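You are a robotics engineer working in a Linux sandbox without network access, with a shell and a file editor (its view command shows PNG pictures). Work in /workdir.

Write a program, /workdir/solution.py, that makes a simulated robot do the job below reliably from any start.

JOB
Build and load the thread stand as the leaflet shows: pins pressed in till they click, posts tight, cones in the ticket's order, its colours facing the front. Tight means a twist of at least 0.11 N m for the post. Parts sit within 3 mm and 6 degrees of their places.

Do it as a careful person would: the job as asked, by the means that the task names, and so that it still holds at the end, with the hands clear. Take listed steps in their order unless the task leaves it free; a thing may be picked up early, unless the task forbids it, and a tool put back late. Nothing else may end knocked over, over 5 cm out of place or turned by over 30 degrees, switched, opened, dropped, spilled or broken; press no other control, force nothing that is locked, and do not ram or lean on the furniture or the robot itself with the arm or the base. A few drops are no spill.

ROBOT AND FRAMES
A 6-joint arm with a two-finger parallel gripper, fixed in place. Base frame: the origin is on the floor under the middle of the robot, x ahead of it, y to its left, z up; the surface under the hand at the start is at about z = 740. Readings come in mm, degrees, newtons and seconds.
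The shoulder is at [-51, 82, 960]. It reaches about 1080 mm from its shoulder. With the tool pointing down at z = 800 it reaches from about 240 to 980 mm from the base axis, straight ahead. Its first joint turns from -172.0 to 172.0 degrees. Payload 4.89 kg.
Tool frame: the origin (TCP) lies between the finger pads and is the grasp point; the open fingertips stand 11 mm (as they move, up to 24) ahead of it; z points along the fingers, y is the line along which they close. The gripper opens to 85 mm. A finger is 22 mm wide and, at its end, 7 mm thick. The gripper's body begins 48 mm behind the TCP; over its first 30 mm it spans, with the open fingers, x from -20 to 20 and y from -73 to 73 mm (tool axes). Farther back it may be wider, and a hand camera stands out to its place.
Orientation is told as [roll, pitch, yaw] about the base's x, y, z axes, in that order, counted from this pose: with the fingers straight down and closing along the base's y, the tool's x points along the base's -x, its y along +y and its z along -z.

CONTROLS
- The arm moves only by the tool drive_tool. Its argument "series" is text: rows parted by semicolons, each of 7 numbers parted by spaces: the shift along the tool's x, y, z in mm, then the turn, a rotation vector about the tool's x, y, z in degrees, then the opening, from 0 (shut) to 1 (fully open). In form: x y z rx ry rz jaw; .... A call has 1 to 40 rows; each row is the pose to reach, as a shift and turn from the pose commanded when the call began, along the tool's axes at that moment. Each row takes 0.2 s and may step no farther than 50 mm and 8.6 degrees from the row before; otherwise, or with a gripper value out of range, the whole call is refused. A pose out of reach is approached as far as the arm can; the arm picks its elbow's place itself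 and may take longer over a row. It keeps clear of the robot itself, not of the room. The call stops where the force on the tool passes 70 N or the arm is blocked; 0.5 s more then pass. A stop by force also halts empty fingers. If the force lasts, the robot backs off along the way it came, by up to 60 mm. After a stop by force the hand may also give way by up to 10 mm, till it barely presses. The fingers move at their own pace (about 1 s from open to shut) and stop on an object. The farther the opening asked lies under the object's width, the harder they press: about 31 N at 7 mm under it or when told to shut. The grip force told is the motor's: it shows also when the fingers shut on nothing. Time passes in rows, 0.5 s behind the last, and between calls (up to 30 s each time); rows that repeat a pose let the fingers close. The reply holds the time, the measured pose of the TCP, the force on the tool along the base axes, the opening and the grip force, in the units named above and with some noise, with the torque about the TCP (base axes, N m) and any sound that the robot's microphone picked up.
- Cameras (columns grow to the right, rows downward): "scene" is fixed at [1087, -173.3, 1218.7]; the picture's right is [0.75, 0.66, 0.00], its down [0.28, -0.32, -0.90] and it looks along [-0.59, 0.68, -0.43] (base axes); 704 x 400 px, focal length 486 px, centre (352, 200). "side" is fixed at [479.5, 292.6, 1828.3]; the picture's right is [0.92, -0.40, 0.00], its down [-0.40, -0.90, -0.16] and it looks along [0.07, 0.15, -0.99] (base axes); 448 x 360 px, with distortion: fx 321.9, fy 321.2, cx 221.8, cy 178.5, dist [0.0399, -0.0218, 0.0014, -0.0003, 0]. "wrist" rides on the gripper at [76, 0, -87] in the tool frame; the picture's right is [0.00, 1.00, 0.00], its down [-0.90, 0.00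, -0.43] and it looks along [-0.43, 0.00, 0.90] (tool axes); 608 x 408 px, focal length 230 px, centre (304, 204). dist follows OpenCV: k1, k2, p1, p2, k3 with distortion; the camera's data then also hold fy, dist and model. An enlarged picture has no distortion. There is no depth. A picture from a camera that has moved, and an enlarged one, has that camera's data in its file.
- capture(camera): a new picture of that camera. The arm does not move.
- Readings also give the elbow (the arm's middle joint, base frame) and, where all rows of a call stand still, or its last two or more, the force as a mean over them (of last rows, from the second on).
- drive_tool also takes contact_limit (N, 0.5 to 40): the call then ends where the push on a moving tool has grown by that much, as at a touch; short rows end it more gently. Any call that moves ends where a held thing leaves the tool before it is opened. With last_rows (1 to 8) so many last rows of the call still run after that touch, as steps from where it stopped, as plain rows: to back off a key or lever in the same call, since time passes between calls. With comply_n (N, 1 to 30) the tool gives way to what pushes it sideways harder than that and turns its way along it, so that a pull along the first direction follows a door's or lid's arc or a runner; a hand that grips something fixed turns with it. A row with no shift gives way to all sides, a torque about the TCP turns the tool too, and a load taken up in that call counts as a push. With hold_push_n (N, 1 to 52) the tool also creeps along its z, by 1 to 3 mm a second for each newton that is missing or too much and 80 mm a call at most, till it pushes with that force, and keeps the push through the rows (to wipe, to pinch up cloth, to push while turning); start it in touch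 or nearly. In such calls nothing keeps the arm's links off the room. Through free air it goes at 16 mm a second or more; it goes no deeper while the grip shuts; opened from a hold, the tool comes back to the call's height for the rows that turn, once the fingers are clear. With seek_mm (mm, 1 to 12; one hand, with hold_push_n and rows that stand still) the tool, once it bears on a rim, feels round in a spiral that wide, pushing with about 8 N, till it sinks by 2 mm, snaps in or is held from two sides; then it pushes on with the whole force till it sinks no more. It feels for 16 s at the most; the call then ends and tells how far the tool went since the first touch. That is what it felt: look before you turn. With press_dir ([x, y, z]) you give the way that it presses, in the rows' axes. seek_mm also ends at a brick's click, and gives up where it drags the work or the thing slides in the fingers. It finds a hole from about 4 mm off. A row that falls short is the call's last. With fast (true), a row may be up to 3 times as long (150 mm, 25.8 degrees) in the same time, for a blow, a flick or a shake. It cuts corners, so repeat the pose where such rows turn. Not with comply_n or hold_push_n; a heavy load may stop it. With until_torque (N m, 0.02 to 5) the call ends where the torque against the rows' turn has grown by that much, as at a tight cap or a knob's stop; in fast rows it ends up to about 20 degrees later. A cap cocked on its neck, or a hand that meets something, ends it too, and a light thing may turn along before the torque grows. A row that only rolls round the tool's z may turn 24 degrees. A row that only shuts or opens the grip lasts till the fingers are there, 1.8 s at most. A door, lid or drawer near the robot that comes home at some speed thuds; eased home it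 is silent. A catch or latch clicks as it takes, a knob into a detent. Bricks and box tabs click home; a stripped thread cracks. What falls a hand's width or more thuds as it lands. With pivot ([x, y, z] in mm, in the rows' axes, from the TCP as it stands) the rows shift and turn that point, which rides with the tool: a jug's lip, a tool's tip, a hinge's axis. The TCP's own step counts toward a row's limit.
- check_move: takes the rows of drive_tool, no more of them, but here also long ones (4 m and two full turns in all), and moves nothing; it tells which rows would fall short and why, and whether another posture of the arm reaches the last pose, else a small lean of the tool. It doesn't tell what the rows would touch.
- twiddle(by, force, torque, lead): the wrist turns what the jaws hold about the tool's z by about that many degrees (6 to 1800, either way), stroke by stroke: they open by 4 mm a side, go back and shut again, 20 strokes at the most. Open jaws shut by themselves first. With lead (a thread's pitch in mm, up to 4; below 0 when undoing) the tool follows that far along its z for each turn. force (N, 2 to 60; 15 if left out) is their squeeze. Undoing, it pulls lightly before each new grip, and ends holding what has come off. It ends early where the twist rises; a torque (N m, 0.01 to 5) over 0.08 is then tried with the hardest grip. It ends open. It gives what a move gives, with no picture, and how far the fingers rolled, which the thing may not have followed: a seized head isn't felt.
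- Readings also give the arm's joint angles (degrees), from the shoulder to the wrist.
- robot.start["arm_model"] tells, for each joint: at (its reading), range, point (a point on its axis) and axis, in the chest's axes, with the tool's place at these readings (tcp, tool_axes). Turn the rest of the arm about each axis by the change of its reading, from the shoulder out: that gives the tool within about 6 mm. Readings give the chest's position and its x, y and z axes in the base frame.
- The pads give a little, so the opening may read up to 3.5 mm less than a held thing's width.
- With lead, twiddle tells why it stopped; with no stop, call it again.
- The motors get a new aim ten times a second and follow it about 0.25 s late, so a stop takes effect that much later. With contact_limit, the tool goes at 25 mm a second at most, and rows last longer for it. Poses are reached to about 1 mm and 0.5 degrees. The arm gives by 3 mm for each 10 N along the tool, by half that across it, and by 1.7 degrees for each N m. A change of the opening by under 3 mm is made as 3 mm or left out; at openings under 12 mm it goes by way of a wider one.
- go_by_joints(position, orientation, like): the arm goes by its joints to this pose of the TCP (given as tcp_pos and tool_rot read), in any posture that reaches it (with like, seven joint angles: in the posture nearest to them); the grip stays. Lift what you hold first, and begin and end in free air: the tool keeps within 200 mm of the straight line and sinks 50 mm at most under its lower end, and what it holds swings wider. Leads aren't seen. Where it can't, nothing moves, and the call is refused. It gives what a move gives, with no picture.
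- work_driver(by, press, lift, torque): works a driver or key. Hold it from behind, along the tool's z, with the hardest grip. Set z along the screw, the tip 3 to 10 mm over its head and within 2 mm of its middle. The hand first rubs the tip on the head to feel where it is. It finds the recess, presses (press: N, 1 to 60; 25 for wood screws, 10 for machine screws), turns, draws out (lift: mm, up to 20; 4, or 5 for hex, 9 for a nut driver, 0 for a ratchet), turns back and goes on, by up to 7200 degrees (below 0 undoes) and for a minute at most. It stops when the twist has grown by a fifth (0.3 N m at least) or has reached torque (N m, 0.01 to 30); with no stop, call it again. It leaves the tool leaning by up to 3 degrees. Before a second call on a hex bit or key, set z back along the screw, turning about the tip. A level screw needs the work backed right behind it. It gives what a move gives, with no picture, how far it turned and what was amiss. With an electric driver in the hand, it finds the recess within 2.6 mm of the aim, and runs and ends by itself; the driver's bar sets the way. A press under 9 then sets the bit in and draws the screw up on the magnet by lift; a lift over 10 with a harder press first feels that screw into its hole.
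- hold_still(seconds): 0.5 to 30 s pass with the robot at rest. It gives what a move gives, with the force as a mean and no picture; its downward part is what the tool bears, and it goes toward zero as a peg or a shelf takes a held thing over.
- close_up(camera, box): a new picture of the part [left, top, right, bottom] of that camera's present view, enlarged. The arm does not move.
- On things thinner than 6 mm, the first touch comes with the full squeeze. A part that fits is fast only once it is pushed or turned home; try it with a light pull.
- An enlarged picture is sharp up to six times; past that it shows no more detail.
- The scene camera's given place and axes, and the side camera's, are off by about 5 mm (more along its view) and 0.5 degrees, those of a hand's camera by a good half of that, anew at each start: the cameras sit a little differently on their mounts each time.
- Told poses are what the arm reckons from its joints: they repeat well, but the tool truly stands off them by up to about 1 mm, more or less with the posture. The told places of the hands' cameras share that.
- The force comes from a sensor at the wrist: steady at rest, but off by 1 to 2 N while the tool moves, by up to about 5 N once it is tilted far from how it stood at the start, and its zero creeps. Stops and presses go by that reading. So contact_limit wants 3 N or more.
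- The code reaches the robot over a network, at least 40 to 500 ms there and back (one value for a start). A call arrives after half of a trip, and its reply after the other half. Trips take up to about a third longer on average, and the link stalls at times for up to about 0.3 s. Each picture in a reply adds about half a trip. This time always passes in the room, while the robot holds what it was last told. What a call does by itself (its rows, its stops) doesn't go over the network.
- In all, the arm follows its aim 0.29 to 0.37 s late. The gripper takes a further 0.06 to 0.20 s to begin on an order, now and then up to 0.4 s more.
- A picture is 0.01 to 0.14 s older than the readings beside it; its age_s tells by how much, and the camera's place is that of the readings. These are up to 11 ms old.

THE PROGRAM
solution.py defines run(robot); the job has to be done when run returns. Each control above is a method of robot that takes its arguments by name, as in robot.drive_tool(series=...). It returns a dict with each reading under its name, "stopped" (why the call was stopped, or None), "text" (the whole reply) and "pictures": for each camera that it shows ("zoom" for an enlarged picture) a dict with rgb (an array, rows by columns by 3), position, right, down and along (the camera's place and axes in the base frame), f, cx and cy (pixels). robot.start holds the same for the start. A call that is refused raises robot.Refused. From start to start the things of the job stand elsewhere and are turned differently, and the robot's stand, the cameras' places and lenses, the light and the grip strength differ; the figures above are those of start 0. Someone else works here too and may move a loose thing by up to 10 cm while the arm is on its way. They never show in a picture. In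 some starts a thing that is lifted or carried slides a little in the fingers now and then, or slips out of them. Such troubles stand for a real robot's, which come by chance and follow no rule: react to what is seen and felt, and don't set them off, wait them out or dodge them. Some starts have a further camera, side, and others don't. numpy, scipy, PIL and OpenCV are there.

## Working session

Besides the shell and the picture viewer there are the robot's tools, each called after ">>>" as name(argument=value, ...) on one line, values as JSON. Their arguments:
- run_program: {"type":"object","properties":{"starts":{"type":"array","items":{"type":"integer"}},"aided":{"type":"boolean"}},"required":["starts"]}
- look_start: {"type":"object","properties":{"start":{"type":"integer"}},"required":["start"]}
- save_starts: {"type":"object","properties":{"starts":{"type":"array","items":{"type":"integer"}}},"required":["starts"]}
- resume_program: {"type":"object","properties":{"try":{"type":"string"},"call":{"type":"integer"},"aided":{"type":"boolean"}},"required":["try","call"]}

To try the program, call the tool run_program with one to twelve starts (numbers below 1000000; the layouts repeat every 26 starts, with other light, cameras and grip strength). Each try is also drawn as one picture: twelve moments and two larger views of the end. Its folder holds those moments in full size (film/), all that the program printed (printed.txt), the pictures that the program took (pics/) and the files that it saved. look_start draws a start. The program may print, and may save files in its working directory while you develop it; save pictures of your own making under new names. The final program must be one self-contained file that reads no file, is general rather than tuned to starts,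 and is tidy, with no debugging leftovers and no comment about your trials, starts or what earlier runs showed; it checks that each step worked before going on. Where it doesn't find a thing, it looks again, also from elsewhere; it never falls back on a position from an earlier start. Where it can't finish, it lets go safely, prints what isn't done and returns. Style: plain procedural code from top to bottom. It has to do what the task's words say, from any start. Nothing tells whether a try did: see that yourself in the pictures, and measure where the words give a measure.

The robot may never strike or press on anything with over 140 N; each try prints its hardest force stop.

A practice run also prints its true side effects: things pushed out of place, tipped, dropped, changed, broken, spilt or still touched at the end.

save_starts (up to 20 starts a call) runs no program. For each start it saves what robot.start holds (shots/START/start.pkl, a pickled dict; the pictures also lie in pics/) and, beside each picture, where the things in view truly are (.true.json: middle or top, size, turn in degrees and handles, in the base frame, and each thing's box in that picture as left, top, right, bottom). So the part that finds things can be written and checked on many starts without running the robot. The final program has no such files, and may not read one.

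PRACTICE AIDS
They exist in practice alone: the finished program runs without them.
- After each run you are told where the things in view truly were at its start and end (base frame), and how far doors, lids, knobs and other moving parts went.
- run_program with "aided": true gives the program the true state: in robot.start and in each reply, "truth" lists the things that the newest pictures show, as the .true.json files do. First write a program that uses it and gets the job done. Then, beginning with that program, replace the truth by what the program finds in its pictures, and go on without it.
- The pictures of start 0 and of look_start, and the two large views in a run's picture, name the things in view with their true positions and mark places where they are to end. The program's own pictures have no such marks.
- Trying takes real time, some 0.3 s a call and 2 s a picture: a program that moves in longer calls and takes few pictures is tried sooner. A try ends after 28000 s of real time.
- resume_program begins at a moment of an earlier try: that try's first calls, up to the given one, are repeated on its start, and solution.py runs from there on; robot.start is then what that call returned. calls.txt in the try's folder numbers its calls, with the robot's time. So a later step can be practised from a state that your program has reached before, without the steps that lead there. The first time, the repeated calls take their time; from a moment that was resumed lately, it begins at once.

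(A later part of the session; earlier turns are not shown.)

View /tmp/a.png

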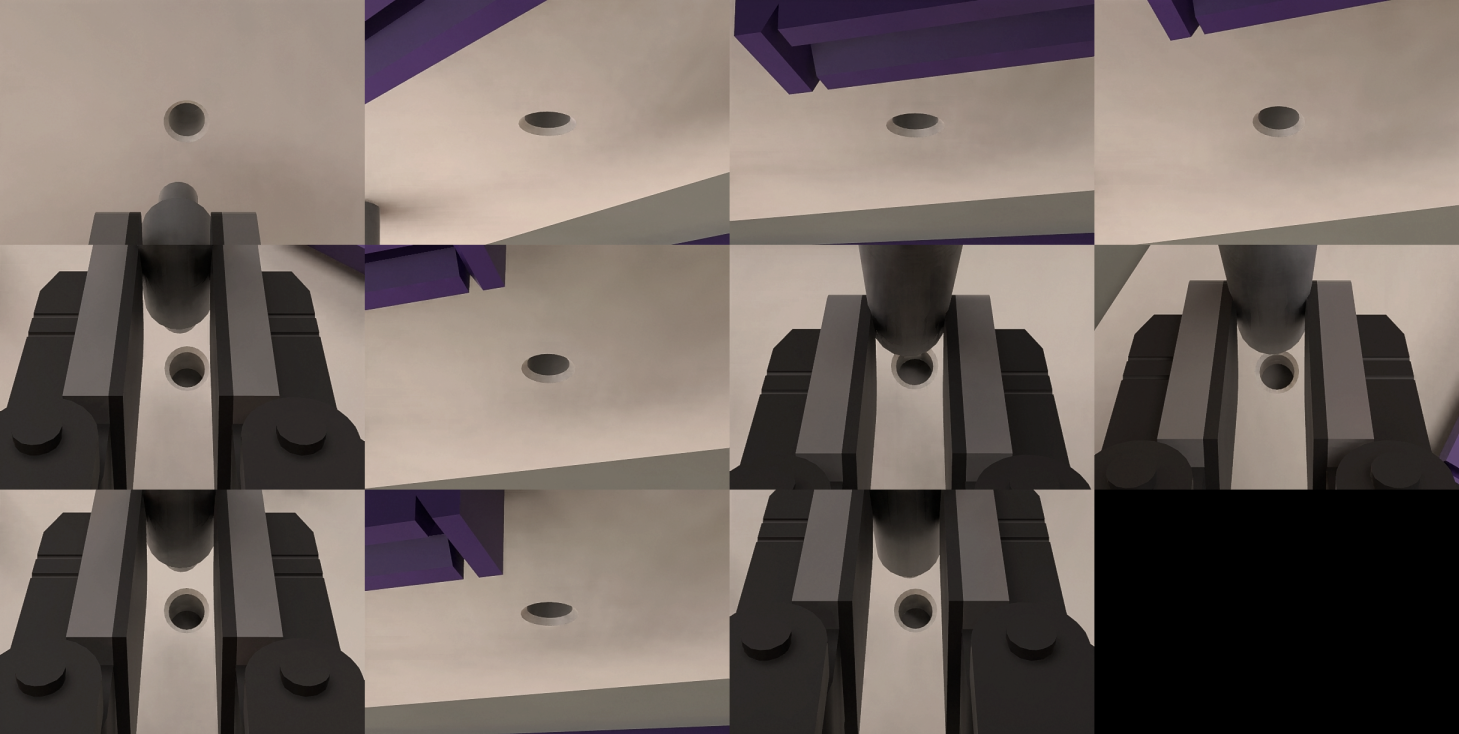

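```bash
cd /workdir && ls && wc -l src/* && cat build.py && cat src/a_core* src/b_models*
```

```text
build.py
dev
m.py
mont.py
pics
pr.sh
runs
shots
solution.py
src
start0
tab.py
  225 src/a_core.py
  159 src/b_models.py
  154 src/c_detect.py
  129 src/d_world.py
  182 src/e_motion.py
  107 src/f_survey.py
  217 src/g_lost.py
  260 src/h_handle.py
  321 src/i_steps.py
   28 src/z_debug.py
 1782 total
import sys, glob, re
final = 'final' in sys.argv
parts = [open(f).read() for f in sorted(glob.glob('/workdir/src/*.py'))]
extra = [a for a in sys.argv[1:] if a.endswith('.py')]
text = '\n\n'.join(p.rstrip('\n') + '\n' for p in parts + [open(e).read() for e in extra])
if final:
    text = ''.join(l for l in text.splitlines(True) if not l.rstrip().endswith('#D')).rstrip('\n') + '\n'
open('/workdir/solution.py', 'w').write(text)
compile(text, 'solution.py', 'exec'); print(len(text.splitlines()), 'lines')
"""Builds and loads the thread stand: pins, posts, cone seats, cones, guide rail, ticket."""
import itertools
from types import SimpleNamespace

import cv2
import numpy as np
from scipy.optimize import least_squares, linear_sum_assignment
from scipy.spatial.transform import Rotation

TABLE = 740.0

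# What the program knows: the robot's last reply and aim, the camera's mount, the things.
state = SimpleNamespace()


class Trouble(Exception):
    """A step did not work out, but may be tried again."""


class Failure(Exception):
    """The job cannot be finished."""


# ---------------------------------------------------------------- poses (4 x 4, mm)

def shift(x=0.0, y=0.0, z=0.0):
    pose = np.eye(4)
    pose[:3, 3] = x, y, z
    return pose


def turn(x=0.0, y=0.0, z=0.0):
    pose = np.eye(4)
    pose[:3, :3] = Rotation.from_rotvec([x, y, z], degrees=True).as_matrix()
    return pose


def twist(six):
    return shift(*six[:3]) @ turn(*six[3:])


def untwist(pose):
    return np.r_[pose[:3, 3], Rotation.from_matrix(pose[:3, :3]).as_rotvec(degrees=True)]


def inverse(pose):
    return np.linalg.inv(pose)


def apply(pose, points):
    return np.asarray(points, float) @ pose[:3, :3].T + pose[:3, 3]


def heading(vector):
    return np.degrees(np.arctan2(vector[1], vector[0]))


def wrap(angle):
    return (angle + 180) % 360 - 180


def apart(a, b):
    return np.hypot(*(a[:2, 3] - b[:2, 3]))


def tilt_of(pose):
    return np.degrees(np.arccos(np.clip(pose[2, 2], -1, 1)))


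def unit(vector):
    return vector / max(np.linalg.norm(vector), 1e-9)


# ---------------------------------------------------------------- pictures

def develop(shot, mount):
    told = shift(*shot["position"])
    told[:3, :3] = np.column_stack([shot["right"], shot["down"], shot["along"]])
    return dict(told=told, eye=told @ mount, f=shot["f"], centre=np.array([shot["cx"], shot["cy"]]) - 0.5,
                log=np.log(shot["rgb"].astype(np.float32) + 20), clear=np.ones(shot["rgb"].shape[:2], np.float32))


def project(pic, points):
    local = apply(inverse(pic["eye"]), points)
    return pic["centre"] + pic["f"] * local[..., :2] / np.maximum(local[..., 2:], 1.0)


def sample(image, pixels):
    """The image at these pixels; NaN outside of it."""
    grid = pixels.reshape(-1, pixels.shape[-2], 2).astype(np.float32)
    values = np.concatenate([cv2.remap(image, grid[i:i + 30000], None, cv2.INTER_LINEAR, borderValue=(np.nan,) * 3)
                             for i in range(0, len(grid), 30000)])
    return values.reshape(pixels.shape[:-1] + image.shape[2:])


# ---------------------------------------------------------------- edge models
# A model is an array of edge samples: point, tangent, and by how much the log colour
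# on the tangent's left (the inside of a ring or outline) exceeds that on its right.
# A contrast of zero stands for an edge of either sense, as on shiny metal.

def edge_rows(points, tangents, contrast):
    return np.hstack([points, np.broadcast_to(tangents, points.shape), np.broadcast_to(contrast, points.shape)])


def line(a, b, contrast, count=8):
    a, b = np.array(a, float), np.array(b, float)
    return edge_rows(a + np.outer((np.arange(count) + 0.5) / count, b - a), (b - a) / np.linalg.norm(b - a), contrast)


def ring(radius, z, contrast, count=20, x=0.0, y=0.0, facing=0.0, span=360.0):
    a = np.radians(facing + span * ((np.arange(count) + 0.5) / count - 0.5))
    points = np.column_stack([x + radius * np.cos(a), y + radius * np.sin(a), 0 * a + z])
    return edge_rows(points, np.column_stack([-np.sin(a), np.cos(a), 0 * a]), contrast)


def flanks(eye, r0, z0, r1, z1, contrast, count=8, x=0.0, y=0.0):
    """The two sides of an upright round body, as seen from eye."""
    facing = np.arctan2(eye[1] - y, eye[0] - x)
    level = r0 + (r1 - r0) * (eye[2] - z0) / (z1 - z0)
    spread = np.arccos(np.clip(level / max(np.hypot(eye[0] - x, eye[1] - y), 1.0), -0.9, 0.9))
    ends = [[(x + r * np.cos(a), y + r * np.sin(a), z) for r, z in ((r0, z0), (r1, z1))]
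            for a in (facing + spread, facing - spread)]
    return np.vstack([line(*ends[0], contrast, count), line(*ends[1][::-1], contrast, count)])


def outline(eye, x0, x1, y0, y1, top, foot, contrast, pitch=10.0):
    """A box's outline: sides that face the eye count at the height foot, the others at top."""
    sides = [((x0, y0), (x1, y0), eye[1] < y0), ((x1, y0), (x1, y1), eye[0] > x1),
             ((x1, y1), (x0, y1), eye[1] > y1), ((x0, y1), (x0, y0), eye[0] < x0)]
    return np.vstack([line((*a, foot if near else top), (*b, foot if near else top), contrast,
                           int(np.clip(np.hypot(b[0] - a[0], b[1] - a[1]) / pitch, 6, 16))) for a, b, near in sides])


def moved_model(model, pose):
    """The model of a thing that stands at this pose in another frame."""
    def edges(eye):
        rows = model(apply(inverse(pose), eye))
        return np.hstack([apply(pose, rows[:, :3]), rows[:, 3:6] @ pose[:3, :3].T, rows[:, 6:]])
    return edges


def lay_out(pic, model, pose):
    """A model's points, their pixels, the edges' normals in the picture, and the contrasts."""
    rows = model(apply(inverse(pose), pic["eye"][:3, 3]))
    pixels = project(pic, apply(pose, rows[:, :3]))
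    along = project(pic, apply(pose, rows[:, :3] + 0.1 * rows[:, 3:6])) - pixels
    normals = along[:, ::-1] * [1, -1] / np.maximum(np.linalg.norm(along, axis=1, keepdims=True), 1e-9)
    return rows[:, :3], pixels, normals, rows[:, 6:]


def strength(image, pixels, normals, contrast, width):
    """The colour step across each edge sample, as a share of the step expected."""
    step = np.nan_to_num(sample(image, pixels + width * normals) - sample(image, pixels - width * normals))
    size = (contrast ** 2).sum(-1)
    return np.where(size > 0, (step * contrast).sum(-1) / np.maximum(size, 1e-9), np.linalg.norm(step, axis=-1) / 0.2)


def agreement(image, pixels, normals, contrast, width):
    return np.clip(strength(image, pixels, normals, contrast, width), -1, 1)


def pixel_size(pic, pose):
    return max(apply(inverse(pic["eye"]), pose[:3, 3])[2], 60.0) / pic["f"]


def search(pic, model, pose, reach, swing=0.0, step=1.0):
    """The best match among poses up to reach mm and swing degrees from this one, in its own plane."""
    width = max(1.2, step / pixel_size(pic, pose))
    image = cv2.GaussianBlur(pic["log"], (0, 0), 0.5 * width)
    ticks = np.arange(-reach, reach + step / 2, step)
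    offsets = np.array([(x, y, 0) for x in ticks for y in ticks])
    extent = np.linalg.norm(lay_out(pic, model, pose)[0][:, :2], axis=1).max()
    best = (-1.0, pose)
    for angle in np.linspace(-swing, swing, 1 + 2 * int(np.ceil(np.radians(swing) * extent / step / 1.5))):
        turned = pose @ turn(z=angle)
        points, _, normals, contrast = lay_out(pic, model, turned)
        scores = agreement(image, project(pic, apply(turned, points + offsets[:, None])), normals, contrast, width).mean(1)
        if scores.max() > best[0]:
            best = (scores.max(), turned @ shift(*offsets[scores.argmax()]))
    return best[1], best[0]


def snap(pic, model, pose, reach):
    """Model points with the edge pixels found within reach mm of them, their normals and weights."""
    points, pixels, normals, contrast = lay_out(pic, model, pose)
    half = max(2.0, reach / pixel_size(pic, pose))
    ticks = np.arange(-half, half + 0.1, 0.25)
    image = cv2.GaussianBlur(pic["log"], (0, 0), 0.8)
    slope = strength(image, pixels + ticks[:, None, None] * normals, normals, contrast, 1.0)
    peak = slope.argmax(0)
    weights = np.clip(slope.max(0) * 1.5, 0, 1) * (peak > 0) * (peak < len(ticks) - 1) * (sample(pic["clear"], pixels) > 0.5)
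    return points, pixels + ticks[peak, None] * normals, normals, weights


def refine(pics, model, pose, slack, reach=1.5):
    """Fit a pose to the edges. slack: how far it may shift and turn along its own six axes."""
    slack = np.array(slack, float)
    free = np.flatnonzero(slack)
    change = np.zeros(6)

    def misfit(values):
        change[free] = values
        moved = pose @ twist(change)
        return np.concatenate([weights * ((project(pic, apply(moved, points)) - pixels) * normals).sum(1)
                               for pic, (points, pixels, normals, weights) in zip(pics, found)] + [values / slack[free]])

    for near in (reach, reach / 2, reach / 3):
        found = [snap(pic, model, pose @ twist(change), near) for pic in pics]
        change[free] = least_squares(misfit, change[free].copy(), loss="soft_l1", f_scale=0.5).x
    return pose @ twist(change)


def match(pic, model, pose):
    """The share of a model's edges that the picture shows at this pose; hidden ones count less."""
    _, pixels, normals, contrast = lay_out(pic, model, pose)
    width = max(1.5, 0.6 / pixel_size(pic, pose))
    shown = sample(pic["clear"], pixels) > 0.5
    scores = agreement(cv2.GaussianBlur(pic["log"], (0, 0), 0.5 * width), pixels, normals, contrast, width)
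    return scores[shown].sum() / (shown.sum() + 0.3 * (~shown).sum())


def fit(pic, model, pose, reach, swing=0.0, step=1.0):
    pose, _ = search(pic, model, pose, reach, swing, step)
    pose = refine([pic], model, pose, (5, 5, 0, 0, 0, swing), 1.5 * step)
    return pose, match(pic, model, pose)
# ---------------------------------------------------------------- the things of the job
# A thing's origin is the middle of its foot, its -y side is its front. The base's origin
# lies on its top, amid the holes.

BRIGHT = np.array([0.2, 0.2, 0.2])
WOOD = np.array([0.25, 0.05, -0.15])
PURPLE = np.array([-0.15, -0.35, 0.05])
EITHER = np.zeros(3)

ROUND = ("pin", "post", "seat", "cone")
BASE_HEIGHT = 20.0
HOLES = (-93.0, -31.0, 31.0, 93.0)
STUDS = (-148.0, 148.0)
SLOT = -46.0
HOLDER_PINS = [shift(x, -30, 14) for x in (75, 25, -25, -75)]
HOLDER_POSTS = [shift(x, 30, 4) for x in (60, -60)]
LEAFLET_LEAN = 30.0


def hole_edges(eye):
    return ring(3.9, -0.8, -1.5 * BRIGHT, 16)


def base_edges(eye):
    return np.vstack([outline(eye, -170, 170, -58, 40, 0, 0, BRIGHT),
                      outline(eye, -35.6, 35.6, SLOT - 7, SLOT + 7, 14, 0, 2 * PURPLE - BRIGHT)])


def holder_edges(eye):
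    return outline(eye, -100, 100, -52, 52, 26, 26, WOOD)


def stand_edges(eye):
    return outline(eye, -40, 40, -20, 20, 8, 8, WOOD, 6)


def racked_ticket_edges(eye):
    """The ticket's stand, which holds it to within a millimetre."""
    return np.vstack([outline(eye, -40, 40, -20, 20, 0, 0, WOOD, 5), outline(eye, -35.6, 35.6, -7, 7, 14, 14, EITHER, 8)])


def leaflet_edges(eye):
    up = np.array([0, np.sin(np.radians(LEAFLET_LEAN)), np.cos(np.radians(LEAFLET_LEAN))])
    left, right = np.array([-215, 0, 1.0]), np.array([215, 0, 1.0])
    return np.vstack([line(left, right, BRIGHT, 24), line(right, right + 120 * up, BRIGHT), line(left + 120 * up, left, BRIGHT)])


def pin_edges(eye):
    return np.vstack([ring(3, 69, EITHER, 10), flanks(eye, 6, 14, 6, 58, EITHER), ring(6, 12, EITHER, 8, facing=heading(eye), span=170)])


def post_edges(eye):
    return np.vstack([ring(2.2, 165, EITHER, 10), ring(10.8, 149, EITHER, 20), flanks(eye, 7, 30, 7, 120, EITHER)])


def seat_edges(eye):
    return np.vstack([ring(22, 0, -BRIGHT, 12, facing=heading(eye), span=170), ring(22, 4, -BRIGHT, 12, facing=heading(eye) + 180, span=170),
                      ring(6.8, 22, -0.3 * BRIGHT, 8)])


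def cone_edges(eye):
    return np.vstack([ring(5, 85, -2 * BRIGHT, 12), ring(8, 85, BRIGHT, 12), flanks(eye, 22, 6, 17.7, 70, EITHER, 6)])


def eyelet_edges(eye):
    return np.vstack([ring(5.5, 12.5, BRIGHT - PURPLE, 8, x) for x in HOLES])


def rail_edges(eye):
    return np.vstack([outline(eye, -163, 163, -11, 11, 12, 0, PURPLE), eyelet_edges(eye)])


# ---------------------------------------------------------------- the shapes of the parts and of the hand

def lathe(*profile):
    """The corners of a convex round piece with this profile of (radius, z)."""
    return np.vstack([ring(radius, z, EITHER, 24)[:, :3] for radius, z in profile])


def brick(half_x, half_y, z0, z1):
    return np.array([(x, y, z) for x in (-half_x, half_x) for y in (-half_y, half_y) for z in (z0, z1)], float)


def beads(a, b, radius):
    """Spheres (x, y, z, radius) that fill a rod from a to b."""
    count = 1 + int(np.ceil(np.linalg.norm(np.subtract(b, a)) / radius / 1.3))
    return [(*point, radius) for point in np.linspace(a, b, count)]


def wreath(radius, z, size, count):
    return [(*row[:3], size) for row in ring(radius - size, z, EITHER, count)]


# The convex pieces that make up each part's outline; of a cone, only the thread counts.
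PIECES = {"pin": [lathe((2.5, 0), (3.5, 2), (3.5, 12)), lathe((6, 12), (6, 58), (3, 69))],
          "post": [lathe((7, 0), (7, 132)), lathe((11, 132), (11, 149)), lathe((4, 149), (4, 158), (2.2, 165))],
          "seat": [lathe((22, 0), (22, 4.5)), lathe((12.5, 4), (12.5, 18), (9.5, 22))],
          "cone": [lathe((22, 5), (17.7, 73))],
          "rail": [brick(163, 11, 0, 12)],
          "ticket": [brick(30, 1, 0, 48)]}

MIDDLES = {kind: (np.vstack(pieces).min(0) + np.vstack(pieces).max(0)) / 2 for kind, pieces in PIECES.items()}

PART_BEADS = {"pin": np.array(beads((0, 0, 17), (0, 0, 56), 6) + [(0, 0, 3.5, 3.5), (0, 0, 65.5, 3.5)]),
              "post": np.array(beads((0, 0, 7), (0, 0, 132), 7) + beads((0, 0, 138), (0, 0, 143), 11) + [(0, 0, 162, 3)]),
              "seat": np.array(wreath(22, 2.2, 2.2, 16) + wreath(11.5, 18, 4, 8)),
              "cone": np.array(wreath(23.5, 3, 3, 16) + beads((0, 0, 24), (0, 0, 45), 20) + wreath(18, 69, 4, 12) + [(0, 0, 77, 8)]),
              "rail": np.array([(x, y, 6, 6) for x in np.linspace(-157, 157, 21) for y in (-5, 5)]),
              "ticket": np.array([(x, 0, z, 1) for x in np.linspace(-29, 29, 7) for z in np.linspace(1, 47, 6)])}


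def silhouette(kind, eye):
    """The edges of a part's outline as seen from eye, however it lies."""
    ahead = unit(MIDDLES[kind] - eye)
    right = unit(np.cross(ahead, (0.3, 0.5, 0.81)))

    def flat(points):
        return (1000 * (points - eye) @ np.column_stack([right, np.cross(right, ahead)]) / ((points - eye) @ ahead)[:, None]).astype(np.float32)

    loops = [piece[cv2.convexHull(flat(piece), returnPoints=False)[:, 0]] for piece in PIECES[kind]]
    pitch = np.ptp(np.vstack(loops), axis=0).max() / 25
    rows = []
    for loop in loops:
        sides = np.roll(loop, -1, 0) - loop
        ends = np.cumsum(np.linalg.norm(sides, axis=1))
        marks = np.arange(pitch / 2, ends[-1], pitch)
        index = np.searchsorted(ends, marks)
        tangents = sides[index] / np.linalg.norm(sides[index], axis=1, keepdims=True)
        points = loop[index] + sides[index] - tangents * (ends[index] - marks)[:, None]
        others = [flat(other) for other in loops if other is not loop]
        free = [all(cv2.pointPolygonTest(other, point.tolist(), True) < -0.5 for other in others) for point in flat(points)]
        rows.append(edge_rows(points, tangents, EITHER)[free])
    return np.vstack(rows)


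def finger_beads(opening):
    angle = np.arctan2(37, 44) - np.arcsin((opening / 2 - 5.7) / np.hypot(37, 44))
    c, s = np.cos(angle), np.sin(angle)
    knuckle = np.array([opening / 2 + 7.5, -77 + 37 * s + 44 * c])
    elbow = np.array([30.6 + 31.5 * c + 6.1 * s, -83 + 31.5 * s - 6.1 * c])
    heel = knuckle + [18, -6.5]
    links = [(knuckle + [-3.7, 41], knuckle + [-3.7, 10], 3.7, 11), (knuckle + [1, 36], knuckle, 4, 8), (knuckle, heel, 6, 13.5),
             (heel, elbow, 6, 10), (elbow, (30.6, -83), 6, 10), (knuckle, (13.2, -77), 6, 19.5)]
    return np.array([bead for a, b, radius, half in links for x in (radius - half, half - radius) for side in (-1, 1)
                     for bead in beads((x, side * a[0], a[1]), (x, side * b[0], b[1]), radius)])


def finger_length(opening):
    """How far the fingertips stand ahead of the TCP."""
    return finger_beads(opening)[0, 2] + 3.7


BODY_BEADS = np.array(beads((0, 0, -112), (0, 0, -190), 39) + beads((0, 0, -210), (0, 0, -250), 55)
                      + beads((0, -22, -85), (0, 22, -85), 21) + beads((0, -10, -66), (0, 10, -66), 18)
                      + beads((84, 0, -98), (38, 0, -122), 18) + beads((-42, 0, -92), (-42, 0, -108), 21))


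def hand_beads(opening):
    return np.vstack([finger_beads(opening), BODY_BEADS])
```

```bash
cd /workdir && cat src/c_detect* src/d_world*
```

```text
# ---------------------------------------------------------------- finding things in wide pictures

CELL = 2.0
CAMERA = shift(76, 0, -87) @ turn(y=-25.47) @ turn(z=90)


def cover_hand(pic, opening):
    """Notes which pixels show the room and not the hand."""
    clear = np.ones(pic["log"].shape[:2], np.uint8)
    for bead in np.vstack([finger_beads(opening), [(0, 0, -66, 20), (0, -15, -66, 20), (0, 15, -66, 20)]]):
        local = apply(inverse(CAMERA), bead[:3])
        if local[2] > 20:
            middle = pic["centre"] + pic["f"] * local[:2] / local[2]
            size = pic["f"] * (bead[3] + 2) * np.linalg.norm(local) / local[2] ** 2
            cv2.circle(clear, tuple(int(v) for v in middle), int(size), 0, -1)
    pic["clear"] = clear.astype(np.float32)


def in_view(pic, points):
    """Whether the picture shows these places well: steeply from above and not behind the hand."""
    away = points - pic["eye"][:3, 3]
    steep = np.linalg.norm(away[..., :2], axis=-1) < -1.2 * away[..., 2]
    return steep & (sample(pic["clear"], project(pic, points)) > 0.99)


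def plan_view(pic, z):
    """The picture laid flat on the level z: each cell's place, colour against the table's, and validity."""
    ticks = np.arange(-1.2, 1.2, CELL / (pic["eye"][2, 3] - TABLE)) * (pic["eye"][2, 3] - TABLE)
    x, y = np.meshgrid(ticks + pic["eye"][0, 3], ticks + pic["eye"][1, 3])
    places = np.dstack([x, y, 0 * x + z])
    valid = in_view(pic, places)
    colours = np.nan_to_num(sample(pic["log"], project(pic, places)))
    if "table" not in pic:
        shown = colours[valid]
        pic["table"] = np.median(shown[shown.mean(1) < np.percentile(shown.mean(1), 70)], axis=0)
    return places, (colours - pic["table"]) * valid[..., None], valid


def is_white(tint):
    return (tint.min(-1) > 0.25) & (np.ptp(tint, axis=-1) < 0.3)


def is_wood(tint):
    return (tint[..., 0] - tint[..., 1] > 0.15) & (tint[..., 1] - tint[..., 2] > 0.1) & (tint[..., 1] - tint[..., 2] < 0.62)


def is_purple(tint):
    return (tint[..., 2] - tint[..., 1] > 0.28) & (tint[..., 0] - tint[..., 1] > 0.08)


def is_black(tint):
    return (tint.max(-1) < -0.3) & (np.ptp(tint, axis=-1) < 0.25)


def peaks(scores, least, spacing):
    """Rows and columns of the local maxima over least, best first."""
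    scores, found = scores.copy(), []
    while scores.max() > least and len(found) < 8:
        row, column = np.unravel_index(scores.argmax(), scores.shape)
        found.append((row, column))
        cv2.circle(scores, (int(column), int(row)), int(spacing / CELL), -1.0, -1)
    return found


def disc_mean(image, outer, inner=-1.0):
    ticks = np.arange(-int(outer / CELL) - 1, int(outer / CELL) + 2) * CELL
    radius = np.hypot(*np.meshgrid(ticks, ticks))
    kernel = ((radius <= outer) & (radius > inner)).astype(np.float32)
    return cv2.filter2D(image.astype(np.float32), -1, kernel / kernel.sum())


def find_boxes(pic, colour, z, length, width, least):
    """Rough poses of rectangles of this colour and size on the level z."""
    places, tint, _ = plan_view(pic, z)
    mask = colour(tint).astype(np.float32)
    size = len(mask)
    inner = (int(length / CELL) | 1, int(width / CELL) | 1)
    outer = (inner[0] + 8, inner[1] + 8)
    rim = np.prod(outer) / np.prod(inner)
    best, angles = np.zeros_like(mask), np.zeros_like(mask)
    for angle in np.arange(0, 180, 3.0 if length > 300 else 6.0):
        rotation = cv2.getRotationMatrix2D((size / 2, size / 2), angle, 1)
        turned = cv2.warpAffine(mask, rotation, (size, size))
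        within = cv2.blur(turned, inner)
        scores = within - (rim * cv2.blur(turned, outer) - within) / (rim - 1)
        scores = cv2.warpAffine(scores, rotation, (size, size), flags=cv2.WARP_INVERSE_MAP | cv2.INTER_LINEAR)
        angles[scores > best] = angle
        best = np.maximum(best, scores)
    return [shift(*places[cell][:2], TABLE) @ turn(z=angles[cell]) for cell in peaks(best, least, length / 2)]


def find_bases(pic):
    return [shift(z=BASE_HEIGHT) @ pose @ turn(z=way) @ shift(y=9)
            for pose in find_boxes(pic, is_white, TABLE + BASE_HEIGHT, 340, 98, 0.45) for way in (0, 180)]


def find_holders(pic):
    return find_boxes(pic, is_wood, TABLE + 26, 200, 104, 0.45)


def find_stands(pic):
    return find_boxes(pic, is_wood, TABLE + 8, 80, 40, 0.35)


def find_rails(pic):
    return find_boxes(pic, is_purple, TABLE + 9, 326, 24, 0.45)


def find_seats(pic):
    places, tint, _ = plan_view(pic, TABLE + 4)
    black = is_black(tint)
    return [shift(*places[cell][:2], TABLE) for cell in peaks(disc_mean(black, 21) - disc_mean(black, 32, 25), 0.5, 35)]


def find_cones(pic):
    places, tint, _ = plan_view(pic, TABLE + 85)
    light = tint.min(-1)
    tube = disc_mean(light, 8, 5)
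    scores = np.minimum(tube - disc_mean(light, 3), tube - disc_mean(light, 15, 10)) * (disc_mean(np.ptp(tint, axis=-1), 17, 10) > 0.15)
    return [shift(*places[cell][:2], TABLE) for cell in peaks(scores, 0.15, 35)]


def find_leaflets(pic):
    return [search(pic, leaflet_edges, pose_of(one("base")) @ shift(0, 240, -BASE_HEIGHT), 180, 40, 6.0)[0]]


# kind: how many there are, rough finder, edge model, search swing in degrees, least match
KINDS = {"base": (1, find_bases, base_edges, 3, 0.74),
         "leaflet": (1, find_leaflets, leaflet_edges, 3, 0.5),
         "holder": (1, find_holders, holder_edges, 5, 0.62),
         "stand": (1, find_stands, stand_edges, 8, 0.62),
         "rail": (1, find_rails, rail_edges, 3, 0.7),
         "seat": (4, find_seats, seat_edges, 0, 0.7),
         "cone": (4, find_cones, cone_edges, 0, 0.68)}

LOOSE = ["holder", "stand", "rail", "seat", "cone"]


def chroma(colour):
    """A colour for comparing: its hue and saturation count more than its lightness."""
    return colour - 0.6 * colour.mean()


def thread_colour(pic, pose):
    points = np.vstack([ring(radius, 73, EITHER)[:, :3] for radius in (11, 13, 15)])
    return chroma(np.nanmedian(sample(pic["log"], project(pic, apply(pose, points))), axis=0) - pic["table"])


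def detect(pic, kind):
    """The things of this kind that a wide picture shows."""
    _, finder, model, swing, least = KINDS[kind]
    fits = [fit(pic, model, pose, 10 if swing else 6, swing, 2.0) for pose in finder(pic)]
    return [dict(kind=kind, on=None, pose=pose, match=score, colour=thread_colour(pic, pose) if kind == "cone" else None)
            for pose, score in fits if score > least]
# ---------------------------------------------------------------- the things as known, and the room they leave
# A thing is a dict: its kind, what it is on (None for the table), and its pose there.

def rod(radius, z0, z1, x=0.0):
    return shift(x=x, z=(z0 + z1) / 2), (radius, radius, (z1 - z0) / 2), radius


def block(half_x, half_y, z0, z1, y=0.0):
    return shift(y=y, z=(z0 + z1) / 2), (half_x, half_y, (z1 - z0) / 2), 0.0


SOLIDS = {"base": [block(170, 49, -20, 0, -9), block(36, 7, 0, 14, SLOT), rod(4, 0, 12, STUDS[0]), rod(4, 0, 12, STUDS[1])],
          "leaflet": [(turn(x=-LEAFLET_LEAN) @ shift(0, 20, 150), (217, 22, 152), 0.0), block(217, 70, 0, 90, 125)],
          "holder": [block(100, 52, 0, 26)],
          "stand": [block(40, 20, 0, 8), block(36, 7, 0, 22)],
          "ticket": [block(30, 1, 0, 48)],
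          "rail": [block(163, 11, 0, 12)],
          "pin": [rod(6, 0, 69)],
          "post": [rod(7, 0, 150), rod(11, 132, 149), rod(4, 149, 165)],
          "seat": [rod(22, 0, 5), rod(12.5, 0, 22)],
          "cone": [rod(23.5, 0, 8), rod(22, 0, 35), rod(20, 0, 73), rod(9, 0, 85)]}


def height_of(kind):
    return max(place[2, 3] + half[2] for place, half, _ in SOLIDS[kind])


def pose_of(thing):
    return thing["pose"] if thing["on"] is None else pose_of(thing["on"]) @ thing["pose"]


def one(kind):
    return next((thing for thing in state.things if thing["kind"] == kind), None)


def installed(kind):
    return [thing for thing in state.things if thing["kind"] == kind and thing["on"] is one("base")]


def waiting(kind):
    return [thing for thing in state.things if thing["kind"] == kind and thing["on"] is not one("base")]


def forget(thing):
    state.things = [other for other in state.things if other is not thing]


def lose(part, pose):
    """Notes that a part has to be searched for, near this pose."""
    forget(part)
    state.held, state.lost = None, dict(part, on=None, pose=pose)


def distance(solid, pose, points):
    place, half, rounding = solid
    beyond = np.abs(apply(inverse(pose @ place), points)) - half
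    flat = beyond[:, :2] + rounding
    flat = np.linalg.norm(np.maximum(flat, 0), axis=1) + np.minimum(flat.max(1), 0) - rounding
    return np.hypot(np.maximum(flat, 0), np.maximum(beyond[:, 2], 0)) + np.minimum(np.maximum(flat, beyond[:, 2]), 0)


def gap_to_things(points, ignore=(), most=100.0):
    """How far these points are from the known things, up to most."""
    flat = points.reshape(-1, 3)
    low, high = flat.min(0), flat.max(0)
    gaps = np.full(len(flat), most)
    for thing in state.things:
        if not any(thing is other for other in ignore):
            for solid in SOLIDS[thing["kind"]]:
                middle = apply(pose_of(thing), solid[0][:3, 3])
                if np.linalg.norm(middle - np.clip(middle, low, high)) < np.linalg.norm(solid[1]) + most:
                    gaps = np.minimum(gaps, distance(solid, pose_of(thing), flat))
    return gaps.reshape(points.shape[:-1])


def gap_to_all(points, most=100.0):
    return np.minimum(gap_to_things(points, most=most), points[..., 2] - TABLE)


def beads_at(pose, spheres):
    return np.column_stack([apply(pose, spheres[:, :3]), spheres[:, 3]])


def clearance(poses, spheres, ignore=(), table=TABLE - 8):
    """The least room left between the things and the wrist with these spheres of the hand, at these poses."""
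    spheres = np.vstack([beads_at(pose, spheres) for pose in poses] + [wrist_beads(pose) for pose in poses])
    return (np.minimum(gap_to_things(spheres[:, :3], ignore), spheres[:, 2] - table) - spheres[:, 3]).min()


def moving_beads(opening):
    """The hand with what it holds."""
    if state.held is None:
        return hand_beads(opening)
    return np.vstack([hand_beads(opening), beads_at(state.held["pose"], PART_BEADS[state.held["kind"]] + [0, 0, 0, 4])])


def on_base(pose):
    x, y, _ = apply(inverse(pose_of(one("base"))), pose[:3, 3])
    return abs(x) < 175 and -63 < y < 45


def share_in_view(pic, thing):
    return in_view(pic, apply(thing["pose"], lay_out(pic, KINDS[thing["kind"]][2], thing["pose"])[0])).mean()


def take_stock(pics, kinds):
    """Brings the known things up to date with these wide pictures."""
    for kind in kinds:
        room = KINDS[kind][0] - (len(installed(kind)) if kind != "base" else 0)
        old = [thing for thing in state.things if thing["kind"] == kind and thing["on"] is None]
        found = []
        for new in sorted((new for pic in pics if room for new in detect(pic, kind)), key=lambda new: -new["match"]):
            if (kind == "base" or not on_base(new["pose"])) and all(apart(new["pose"], other["pose"]) > 30 for other in found):
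                found.append(new)
        found = found[:room]
        missed = [thing for thing in old if all(apart(thing["pose"], new["pose"]) > 30 for new in found)]
        missed.sort(key=lambda thing: max(share_in_view(pic, thing) for pic in pics))
        if KINDS[kind][0] == 1 and old and found:
            renew(old[0], found[0]["pose"])
        else:
            state.things = [thing for thing in state.things if not any(thing is other for other in old)]
            state.things += found + missed[:room - len(found)]


def renew(thing, pose):
    """Gives a known thing a newly seen pose, keeping which side is its front."""
    if thing["kind"] not in ("base", "leaflet") and pose[:3, 0] @ thing["pose"][:3, 0] < 0:
        pose = pose @ turn(z=180)
    thing["pose"] = pose
```

```bash
cd /workdir && cat src/e_motion* src/f_survey*
```

```text
# ---------------------------------------------------------------- moving the arm

FIRST_AXIS = np.array([60.0, 0.0])
DOWN = turn(y=180)


def hand_pose(point, yaw, lean=0.0):
    """Fingers down at this point; a lean swings them away from the camera's side."""
    return shift(*point) @ turn(z=yaw) @ DOWN @ turn(y=-lean)


def raised(pose, by):
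    return shift(z=by) @ pose


def wrist_links(pose):
    """For this hand pose: where the wrist's last two axes meet, and the ways its two links lead from there to the forearm."""
    wrist = pose[:3, 3] - 242 * pose[:3, 2]
    out = wrist[:2] - FIRST_AXIS
    first = np.arctan2(out[1], out[0]) - np.arcsin(min(1.0, 134 / np.hypot(*out)))
    across = np.array([np.sin(first), -np.cos(first), 0])
    return wrist, unit(np.cross(pose[:3, 2], across)), across


def wrist_beads(pose):
    wrist, inward, across = wrist_links(pose)
    return np.array([(*(wrist + 100 * inward + along * across), 58) for along in (-15, 60, 134)])


def arm_strain(pose):
    """How far the arm is stretched for this pose, and its last joint's angle."""
    wrist, inward, across = wrist_links(pose)
    return (np.linalg.norm(wrist + 100 * inward + 134 * across - [*FIRST_AXIS, state.shoulder]),
            heading([inward @ pose[:3, 0], -inward @ pose[:3, 1]]))


def reachable(pose):
    stretch, last = arm_strain(pose)
    return 330 < stretch < 800 and abs(last) < 155


def within_reach(pose):
    while arm_strain(pose)[0] > 804:
        inward = FIRST_AXIS - pose[:2, 3]
        pose = shift(*inward * 2 / np.linalg.norm(inward)) @ pose
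    return pose


def unfold(pose):
    """A hand pose as place, yaw (counted so that the last joint keeps to its range) and swing."""
    _, _, z, w = Rotation.from_matrix((pose @ DOWN)[:3, :3]).as_quat()
    middle = heading(pose[:2, 3] - FIRST_AXIS) - 12
    yaw = middle + wrap(2 * heading([w, z]) - middle)
    return np.r_[pose[:3, 3], yaw, untwist(turn(z=-yaw) @ pose @ DOWN)[3:5]]


def between(a, b, step=30.0):
    """Poses that lead straight from a to b, a row apart."""
    a, b = unfold(a), unfold(b)
    count = int(np.ceil(max(np.linalg.norm((b - a)[:3]) / step, np.linalg.norm((b - a)[3:]) / 8, 0.01)))
    return [shift(*v[:3]) @ turn(z=v[3]) @ turn(*v[4:]) @ DOWN for v in np.linspace(a, b, count + 1)[1:]]


def hand_now():
    return shift(*state.reply["tcp_pos"]) @ turn(z=state.reply["tool_rot"][2]) @ turn(y=state.reply["tool_rot"][1]) \
        @ turn(x=state.reply["tool_rot"][0]) @ DOWN


def call(control, **arguments):
    try:
        state.reply = {**state.reply, **getattr(state.robot, control)(**arguments)}
    except state.robot.Refused as refusal:
        raise Trouble(f"the robot refused a call: {refusal}") from None
    state.sounds += [line for line in state.reply["text"].splitlines() if line.startswith("heard")]
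    dbg_call(control, arguments)  #D
    return state.reply


def check_grip():
    """Notices when the held part has left the fingers."""
    part = state.held
    if part and ("left the tool" in (state.reply["stopped"] or "") or state.reply["grip_width"] < 0.9):
        state.aim = hand_now()
        lose(part, hand_now() @ part["pose"])
        raise Trouble(f"the {part['kind']} slipped out of the fingers")


def drive(poses, **options):
    """Drives through these poses and tells why the arm stopped short, if it did."""
    while poses:
        rows = [np.r_[untwist(inverse(state.aim) @ pose), state.opening / 85] for pose in poses[:40]]
        count = next((i for i, row in enumerate(rows) if np.linalg.norm(row[3:6]) > 160), len(rows))
        reply = call("drive_tool", series="; ".join(" ".join(f"{v:.3f}" for v in row) for row in rows[:count]), **options)
        check_grip()
        state.aim, poses = poses[count - 1], poses[count:]
        if reply["stopped"] or "hold_push_n" in options:
            state.aim = hand_now()
            return reply["stopped"]
    error = untwist(inverse(state.aim) @ hand_now())
    if np.linalg.norm(state.reply["force"]) < 4:
        state.aim = state.aim @ twist(error * (1.0 if np.abs(error).max() > 2 else 0.3))
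    return None


def glide(poses):
    """Drives through free air."""
    stopped = drive(poses + poses[-1:] * 2)
    if stopped:
        raise Trouble(f"the arm was stopped: {stopped}")


def move(goal, step=30.0):
    glide(between(state.aim, goal, step))


def feel(goal, limit=4.0, step=4.0):
    """Moves gently toward the goal and ends at a touch; tells whether there was one."""
    return drive(between(state.aim, goal, step) + [goal], contact_limit=limit) is not None


def set_opening(opening):
    state.opening = opening
    return drive([state.aim])


def withdraw(by):
    glide([within_reach(pose) for pose in between(state.aim, raised(state.aim, by), 15)])


def travel(goal, opening=None):
    """Goes straight up, across at the lowest height with room to spare, and straight down."""
    start = state.aim
    opening = state.opening if opening is None else opening
    spheres = np.vstack([moving_beads(state.reply["grip_width"]), finger_beads(opening)])
    for z in np.arange(max(start[2, 3], goal[2, 3]), 1250, 15):
        tops = [raised(pose, z - pose[2, 3]) for pose in (start, goal)]
        across = [within_reach(pose) for pose in tops[:1] + between(*tops)]
        if clearance(across, spheres) > 22:
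            break
    if z > start[2, 3] + 1:
        glide([within_reach(pose) for pose in between(start, tops[0], 20)])
    state.opening = opening
    glide(across[1:])
    if z > goal[2, 3] + 1:
        glide([within_reach(pose) for pose in between(tops[1], goal, 20)])


# ---------------------------------------------------------------- looking

def wide_picture():
    pic = develop(call("capture", camera="wrist")["pictures"]["wrist"], state.mount)
    cover_hand(pic, state.reply["grip_width"])
    dbg_pic(pic)  #D
    return pic


def close_picture(points, margin=12.0):
    """An enlarged picture that takes in these points."""
    lens = state.robot.start["pictures"]["wrist"]
    camera = dict(eye=hand_now() @ CAMERA @ state.mount, f=lens["f"], centre=np.array([lens["cx"], lens["cy"]]))
    pixels = project(camera, np.atleast_2d(points))
    size = 2 * camera["centre"]
    share = np.clip(((np.ptp(pixels, axis=0) + 2 * margin / pixel_size(camera, shift(*np.atleast_2d(points)[0]))) / size).max(), 1 / 6, 0.98)
    middle = np.clip((pixels.min(0) + pixels.max(0)) / 2, size * share / 2, size * (1 - share / 2))
    box = [int(round(v)) for v in (*(middle - size * share / 2), *(middle + size * share / 2))]
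    pic = develop(call("close_up", camera="wrist", box=box)["pictures"]["zoom"], state.mount)
    cover_hand(pic, state.reply["grip_width"])
    dbg_pic(pic)  #D
    return pic


def hover(pose):
    """Takes the open hand to this pose, or as near above it as reach and room allow."""
    while clearance([within_reach(pose)], hand_beads(85)) < 25:
        pose = raised(pose, 15)
    travel(within_reach(pose), 85.0)


def look_down(point, yaw, z=1050.0):
    """A wide picture from above this point."""
    hover(hand_pose((*point[:2], z), yaw) @ shift(x=-30))
    return wide_picture()
# ---------------------------------------------------------------- getting to know the bench

def base_pose():
    return pose_of(one("base"))


def base_yaw():
    """The hand's yaw that has the camera on the base's front side."""
    return heading(base_pose()[:2, 1])


def find_base():
    """Sweeps the bench, beginning where the scene camera looks."""
    scene = state.robot.start["pictures"]["scene"]
    middle = scene["position"] + scene["along"] * (TABLE - scene["position"][2]) / scene["along"][2]
    for radius in (680, 520):
        for offset in (0, -22, 22, -44, 44, -66):
            azimuth = np.clip(heading(middle[:2] - FIRST_AXIS) + offset, -60, 100)
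            take_stock([look_down(apply(shift(*FIRST_AXIS) @ turn(z=azimuth), (radius, 0, 0)), azimuth, 1090)], ["base"])
            if one("base"):
                return
    raise Failure("the base was not found")


def missing():
    return [kind for kind in KINDS if sum(thing["kind"] == kind for thing in state.things) < KINDS[kind][0]]


def survey():
    """Looks over the bench round the base, and from further places while things are missing."""
    pics = [look_down(apply(base_pose(), (u, v, 0)), base_yaw())
            for u, v in ((0, 90), (350, 60), (330, -130), (0, -130), (-400, -130), (-380, 90))]
    take_stock(pics[:1], ["leaflet"])
    take_stock(pics, LOOSE)
    for u, v, twisted in ((-480, 240, 60), (-220, 220, -60), (-600, -20, 60), (-200, -260, 60), (200, -260, -60),
                          (520, -60, -60), (250, 200, 60), (0, 160, 90)):
        if missing():
            pics.append(look_down(apply(base_pose(), (u, v, 0)), base_yaw() + twisted, 1070))
            take_stock(pics[-1:], LOOSE + ["leaflet"] * (one("leaflet") is None))
    if set(missing()) & set(LOOSE):
        raise Failure("not found: " + ", ".join(missing()))
    return pics


def fill_holder(pics):
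    """Notes the pins and posts in the holder, and the ticket in its stand."""
    holder, stand = one("holder"), one("stand")
    holder["pose"] = max((holder["pose"] @ turn(z=way) for way in (0, 180)),
                         key=lambda pose: sum(match(pic, pin_edges, pose @ place) for pic in pics for place in HOLDER_PINS))
    state.things += [dict(kind="pin", on=holder, pose=place) for place in HOLDER_PINS]
    state.things += [dict(kind="post", on=holder, pose=place) for place in HOLDER_POSTS]
    state.things.append(dict(kind="ticket", on=stand, pose=shift(z=8)))


def calibrate():
    """Finds how the wrist camera really sits, from the base's holes seen from several sides."""
    sightings = []
    for u, height, twisted in ((-110, 190, -45), (0, 190, -90), (0, 80, -90), (0, 80, 0), (0, 300, 0), (0, 190, 90), (0, 80, 90), (110, 190, 45)):
        pose = hand_pose(apply(base_pose(), (u, 0, height)), base_yaw() + twisted)
        if not reachable(pose) or clearance([pose], hand_beads(85)) < 25:
            continue
        travel(pose, 85.0)
        pic = close_picture(apply(base_pose(), [(x, 0, 0) for x in HOLES]), 25)
        guess, _ = search(pic, lambda eye: np.vstack([ring(3.9, -0.8, -1.5 * BRIGHT, 12, x) for x in HOLES]), base_pose(), 14, 2, 1.0)
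        for x in HOLES:
            hole, score = fit(pic, hole_edges, guess @ shift(x), 3, 0, 0.6)
            if score > 0.8:
                sightings.append((pic, x, project(pic, hole[:3, 3])))
    if len(sightings) < 12:
        raise Failure("the base's holes were not seen well enough")

    def misfit(values):
        base = base_pose() @ twist([*values[6:8], 0, 0, 0, values[8]])
        errors = [(project(dict(pic, eye=pic["told"] @ twist(values[:6])), apply(base, (x, 0, 0))) - pixel) * pixel_size(pic, base)
                  for pic, x, pixel in sightings]
        return np.r_[np.concatenate(errors), values[:6] / [25, 25, 25, 3, 3, 3]]

    values = least_squares(misfit, np.zeros(9), loss="soft_l1", f_scale=0.3).x
    dbg("calib", len(sightings), values, np.std(misfit(values)))  #D
    state.mount = twist(values[:6])
    one("base")["pose"] = base_pose() @ twist([*values[6:8], 0, 0, 0, values[8]])


def check_base(pic):
    """Makes sure of the base's place, for it stands loose. Tells whether it has been moved."""
    seen, score = max((fit(pic, base_edges, base_pose(), *effort) for effort in ((6, 1, 1.0), (100, 20, 5.0))), key=lambda option: option[1])
    seen, score = fit(pic, base_edges, seen, 4, 1, 1.0)
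    change = untwist(inverse(base_pose()) @ seen)
    dbg("base", score, match(pic, base_edges, base_pose()), change[[0, 1, 5]])  #D
    moved = score > max(0.5, match(pic, base_edges, base_pose()) + 0.15) and np.hypot(*change[:2]) + 2 * abs(change[5]) > 2.5
    if moved:
        dbg("BASE MOVED")  #D
        one("base")["pose"] = seen
    return moved


def get_bearings():
    find_base()
    pics = survey()
    fill_holder(pics)
    calibrate()
    for pic in pics:
        pic["eye"] = pic["told"] @ state.mount
    take_stock(pics, LOOSE)
    state.table = np.median([pic["table"] for pic in pics], axis=0)
    state.bench = cv2.convexHull(np.array([pose_of(thing)[:2, 3] for thing in state.things], np.float32))
    dbg_world()  #D
```

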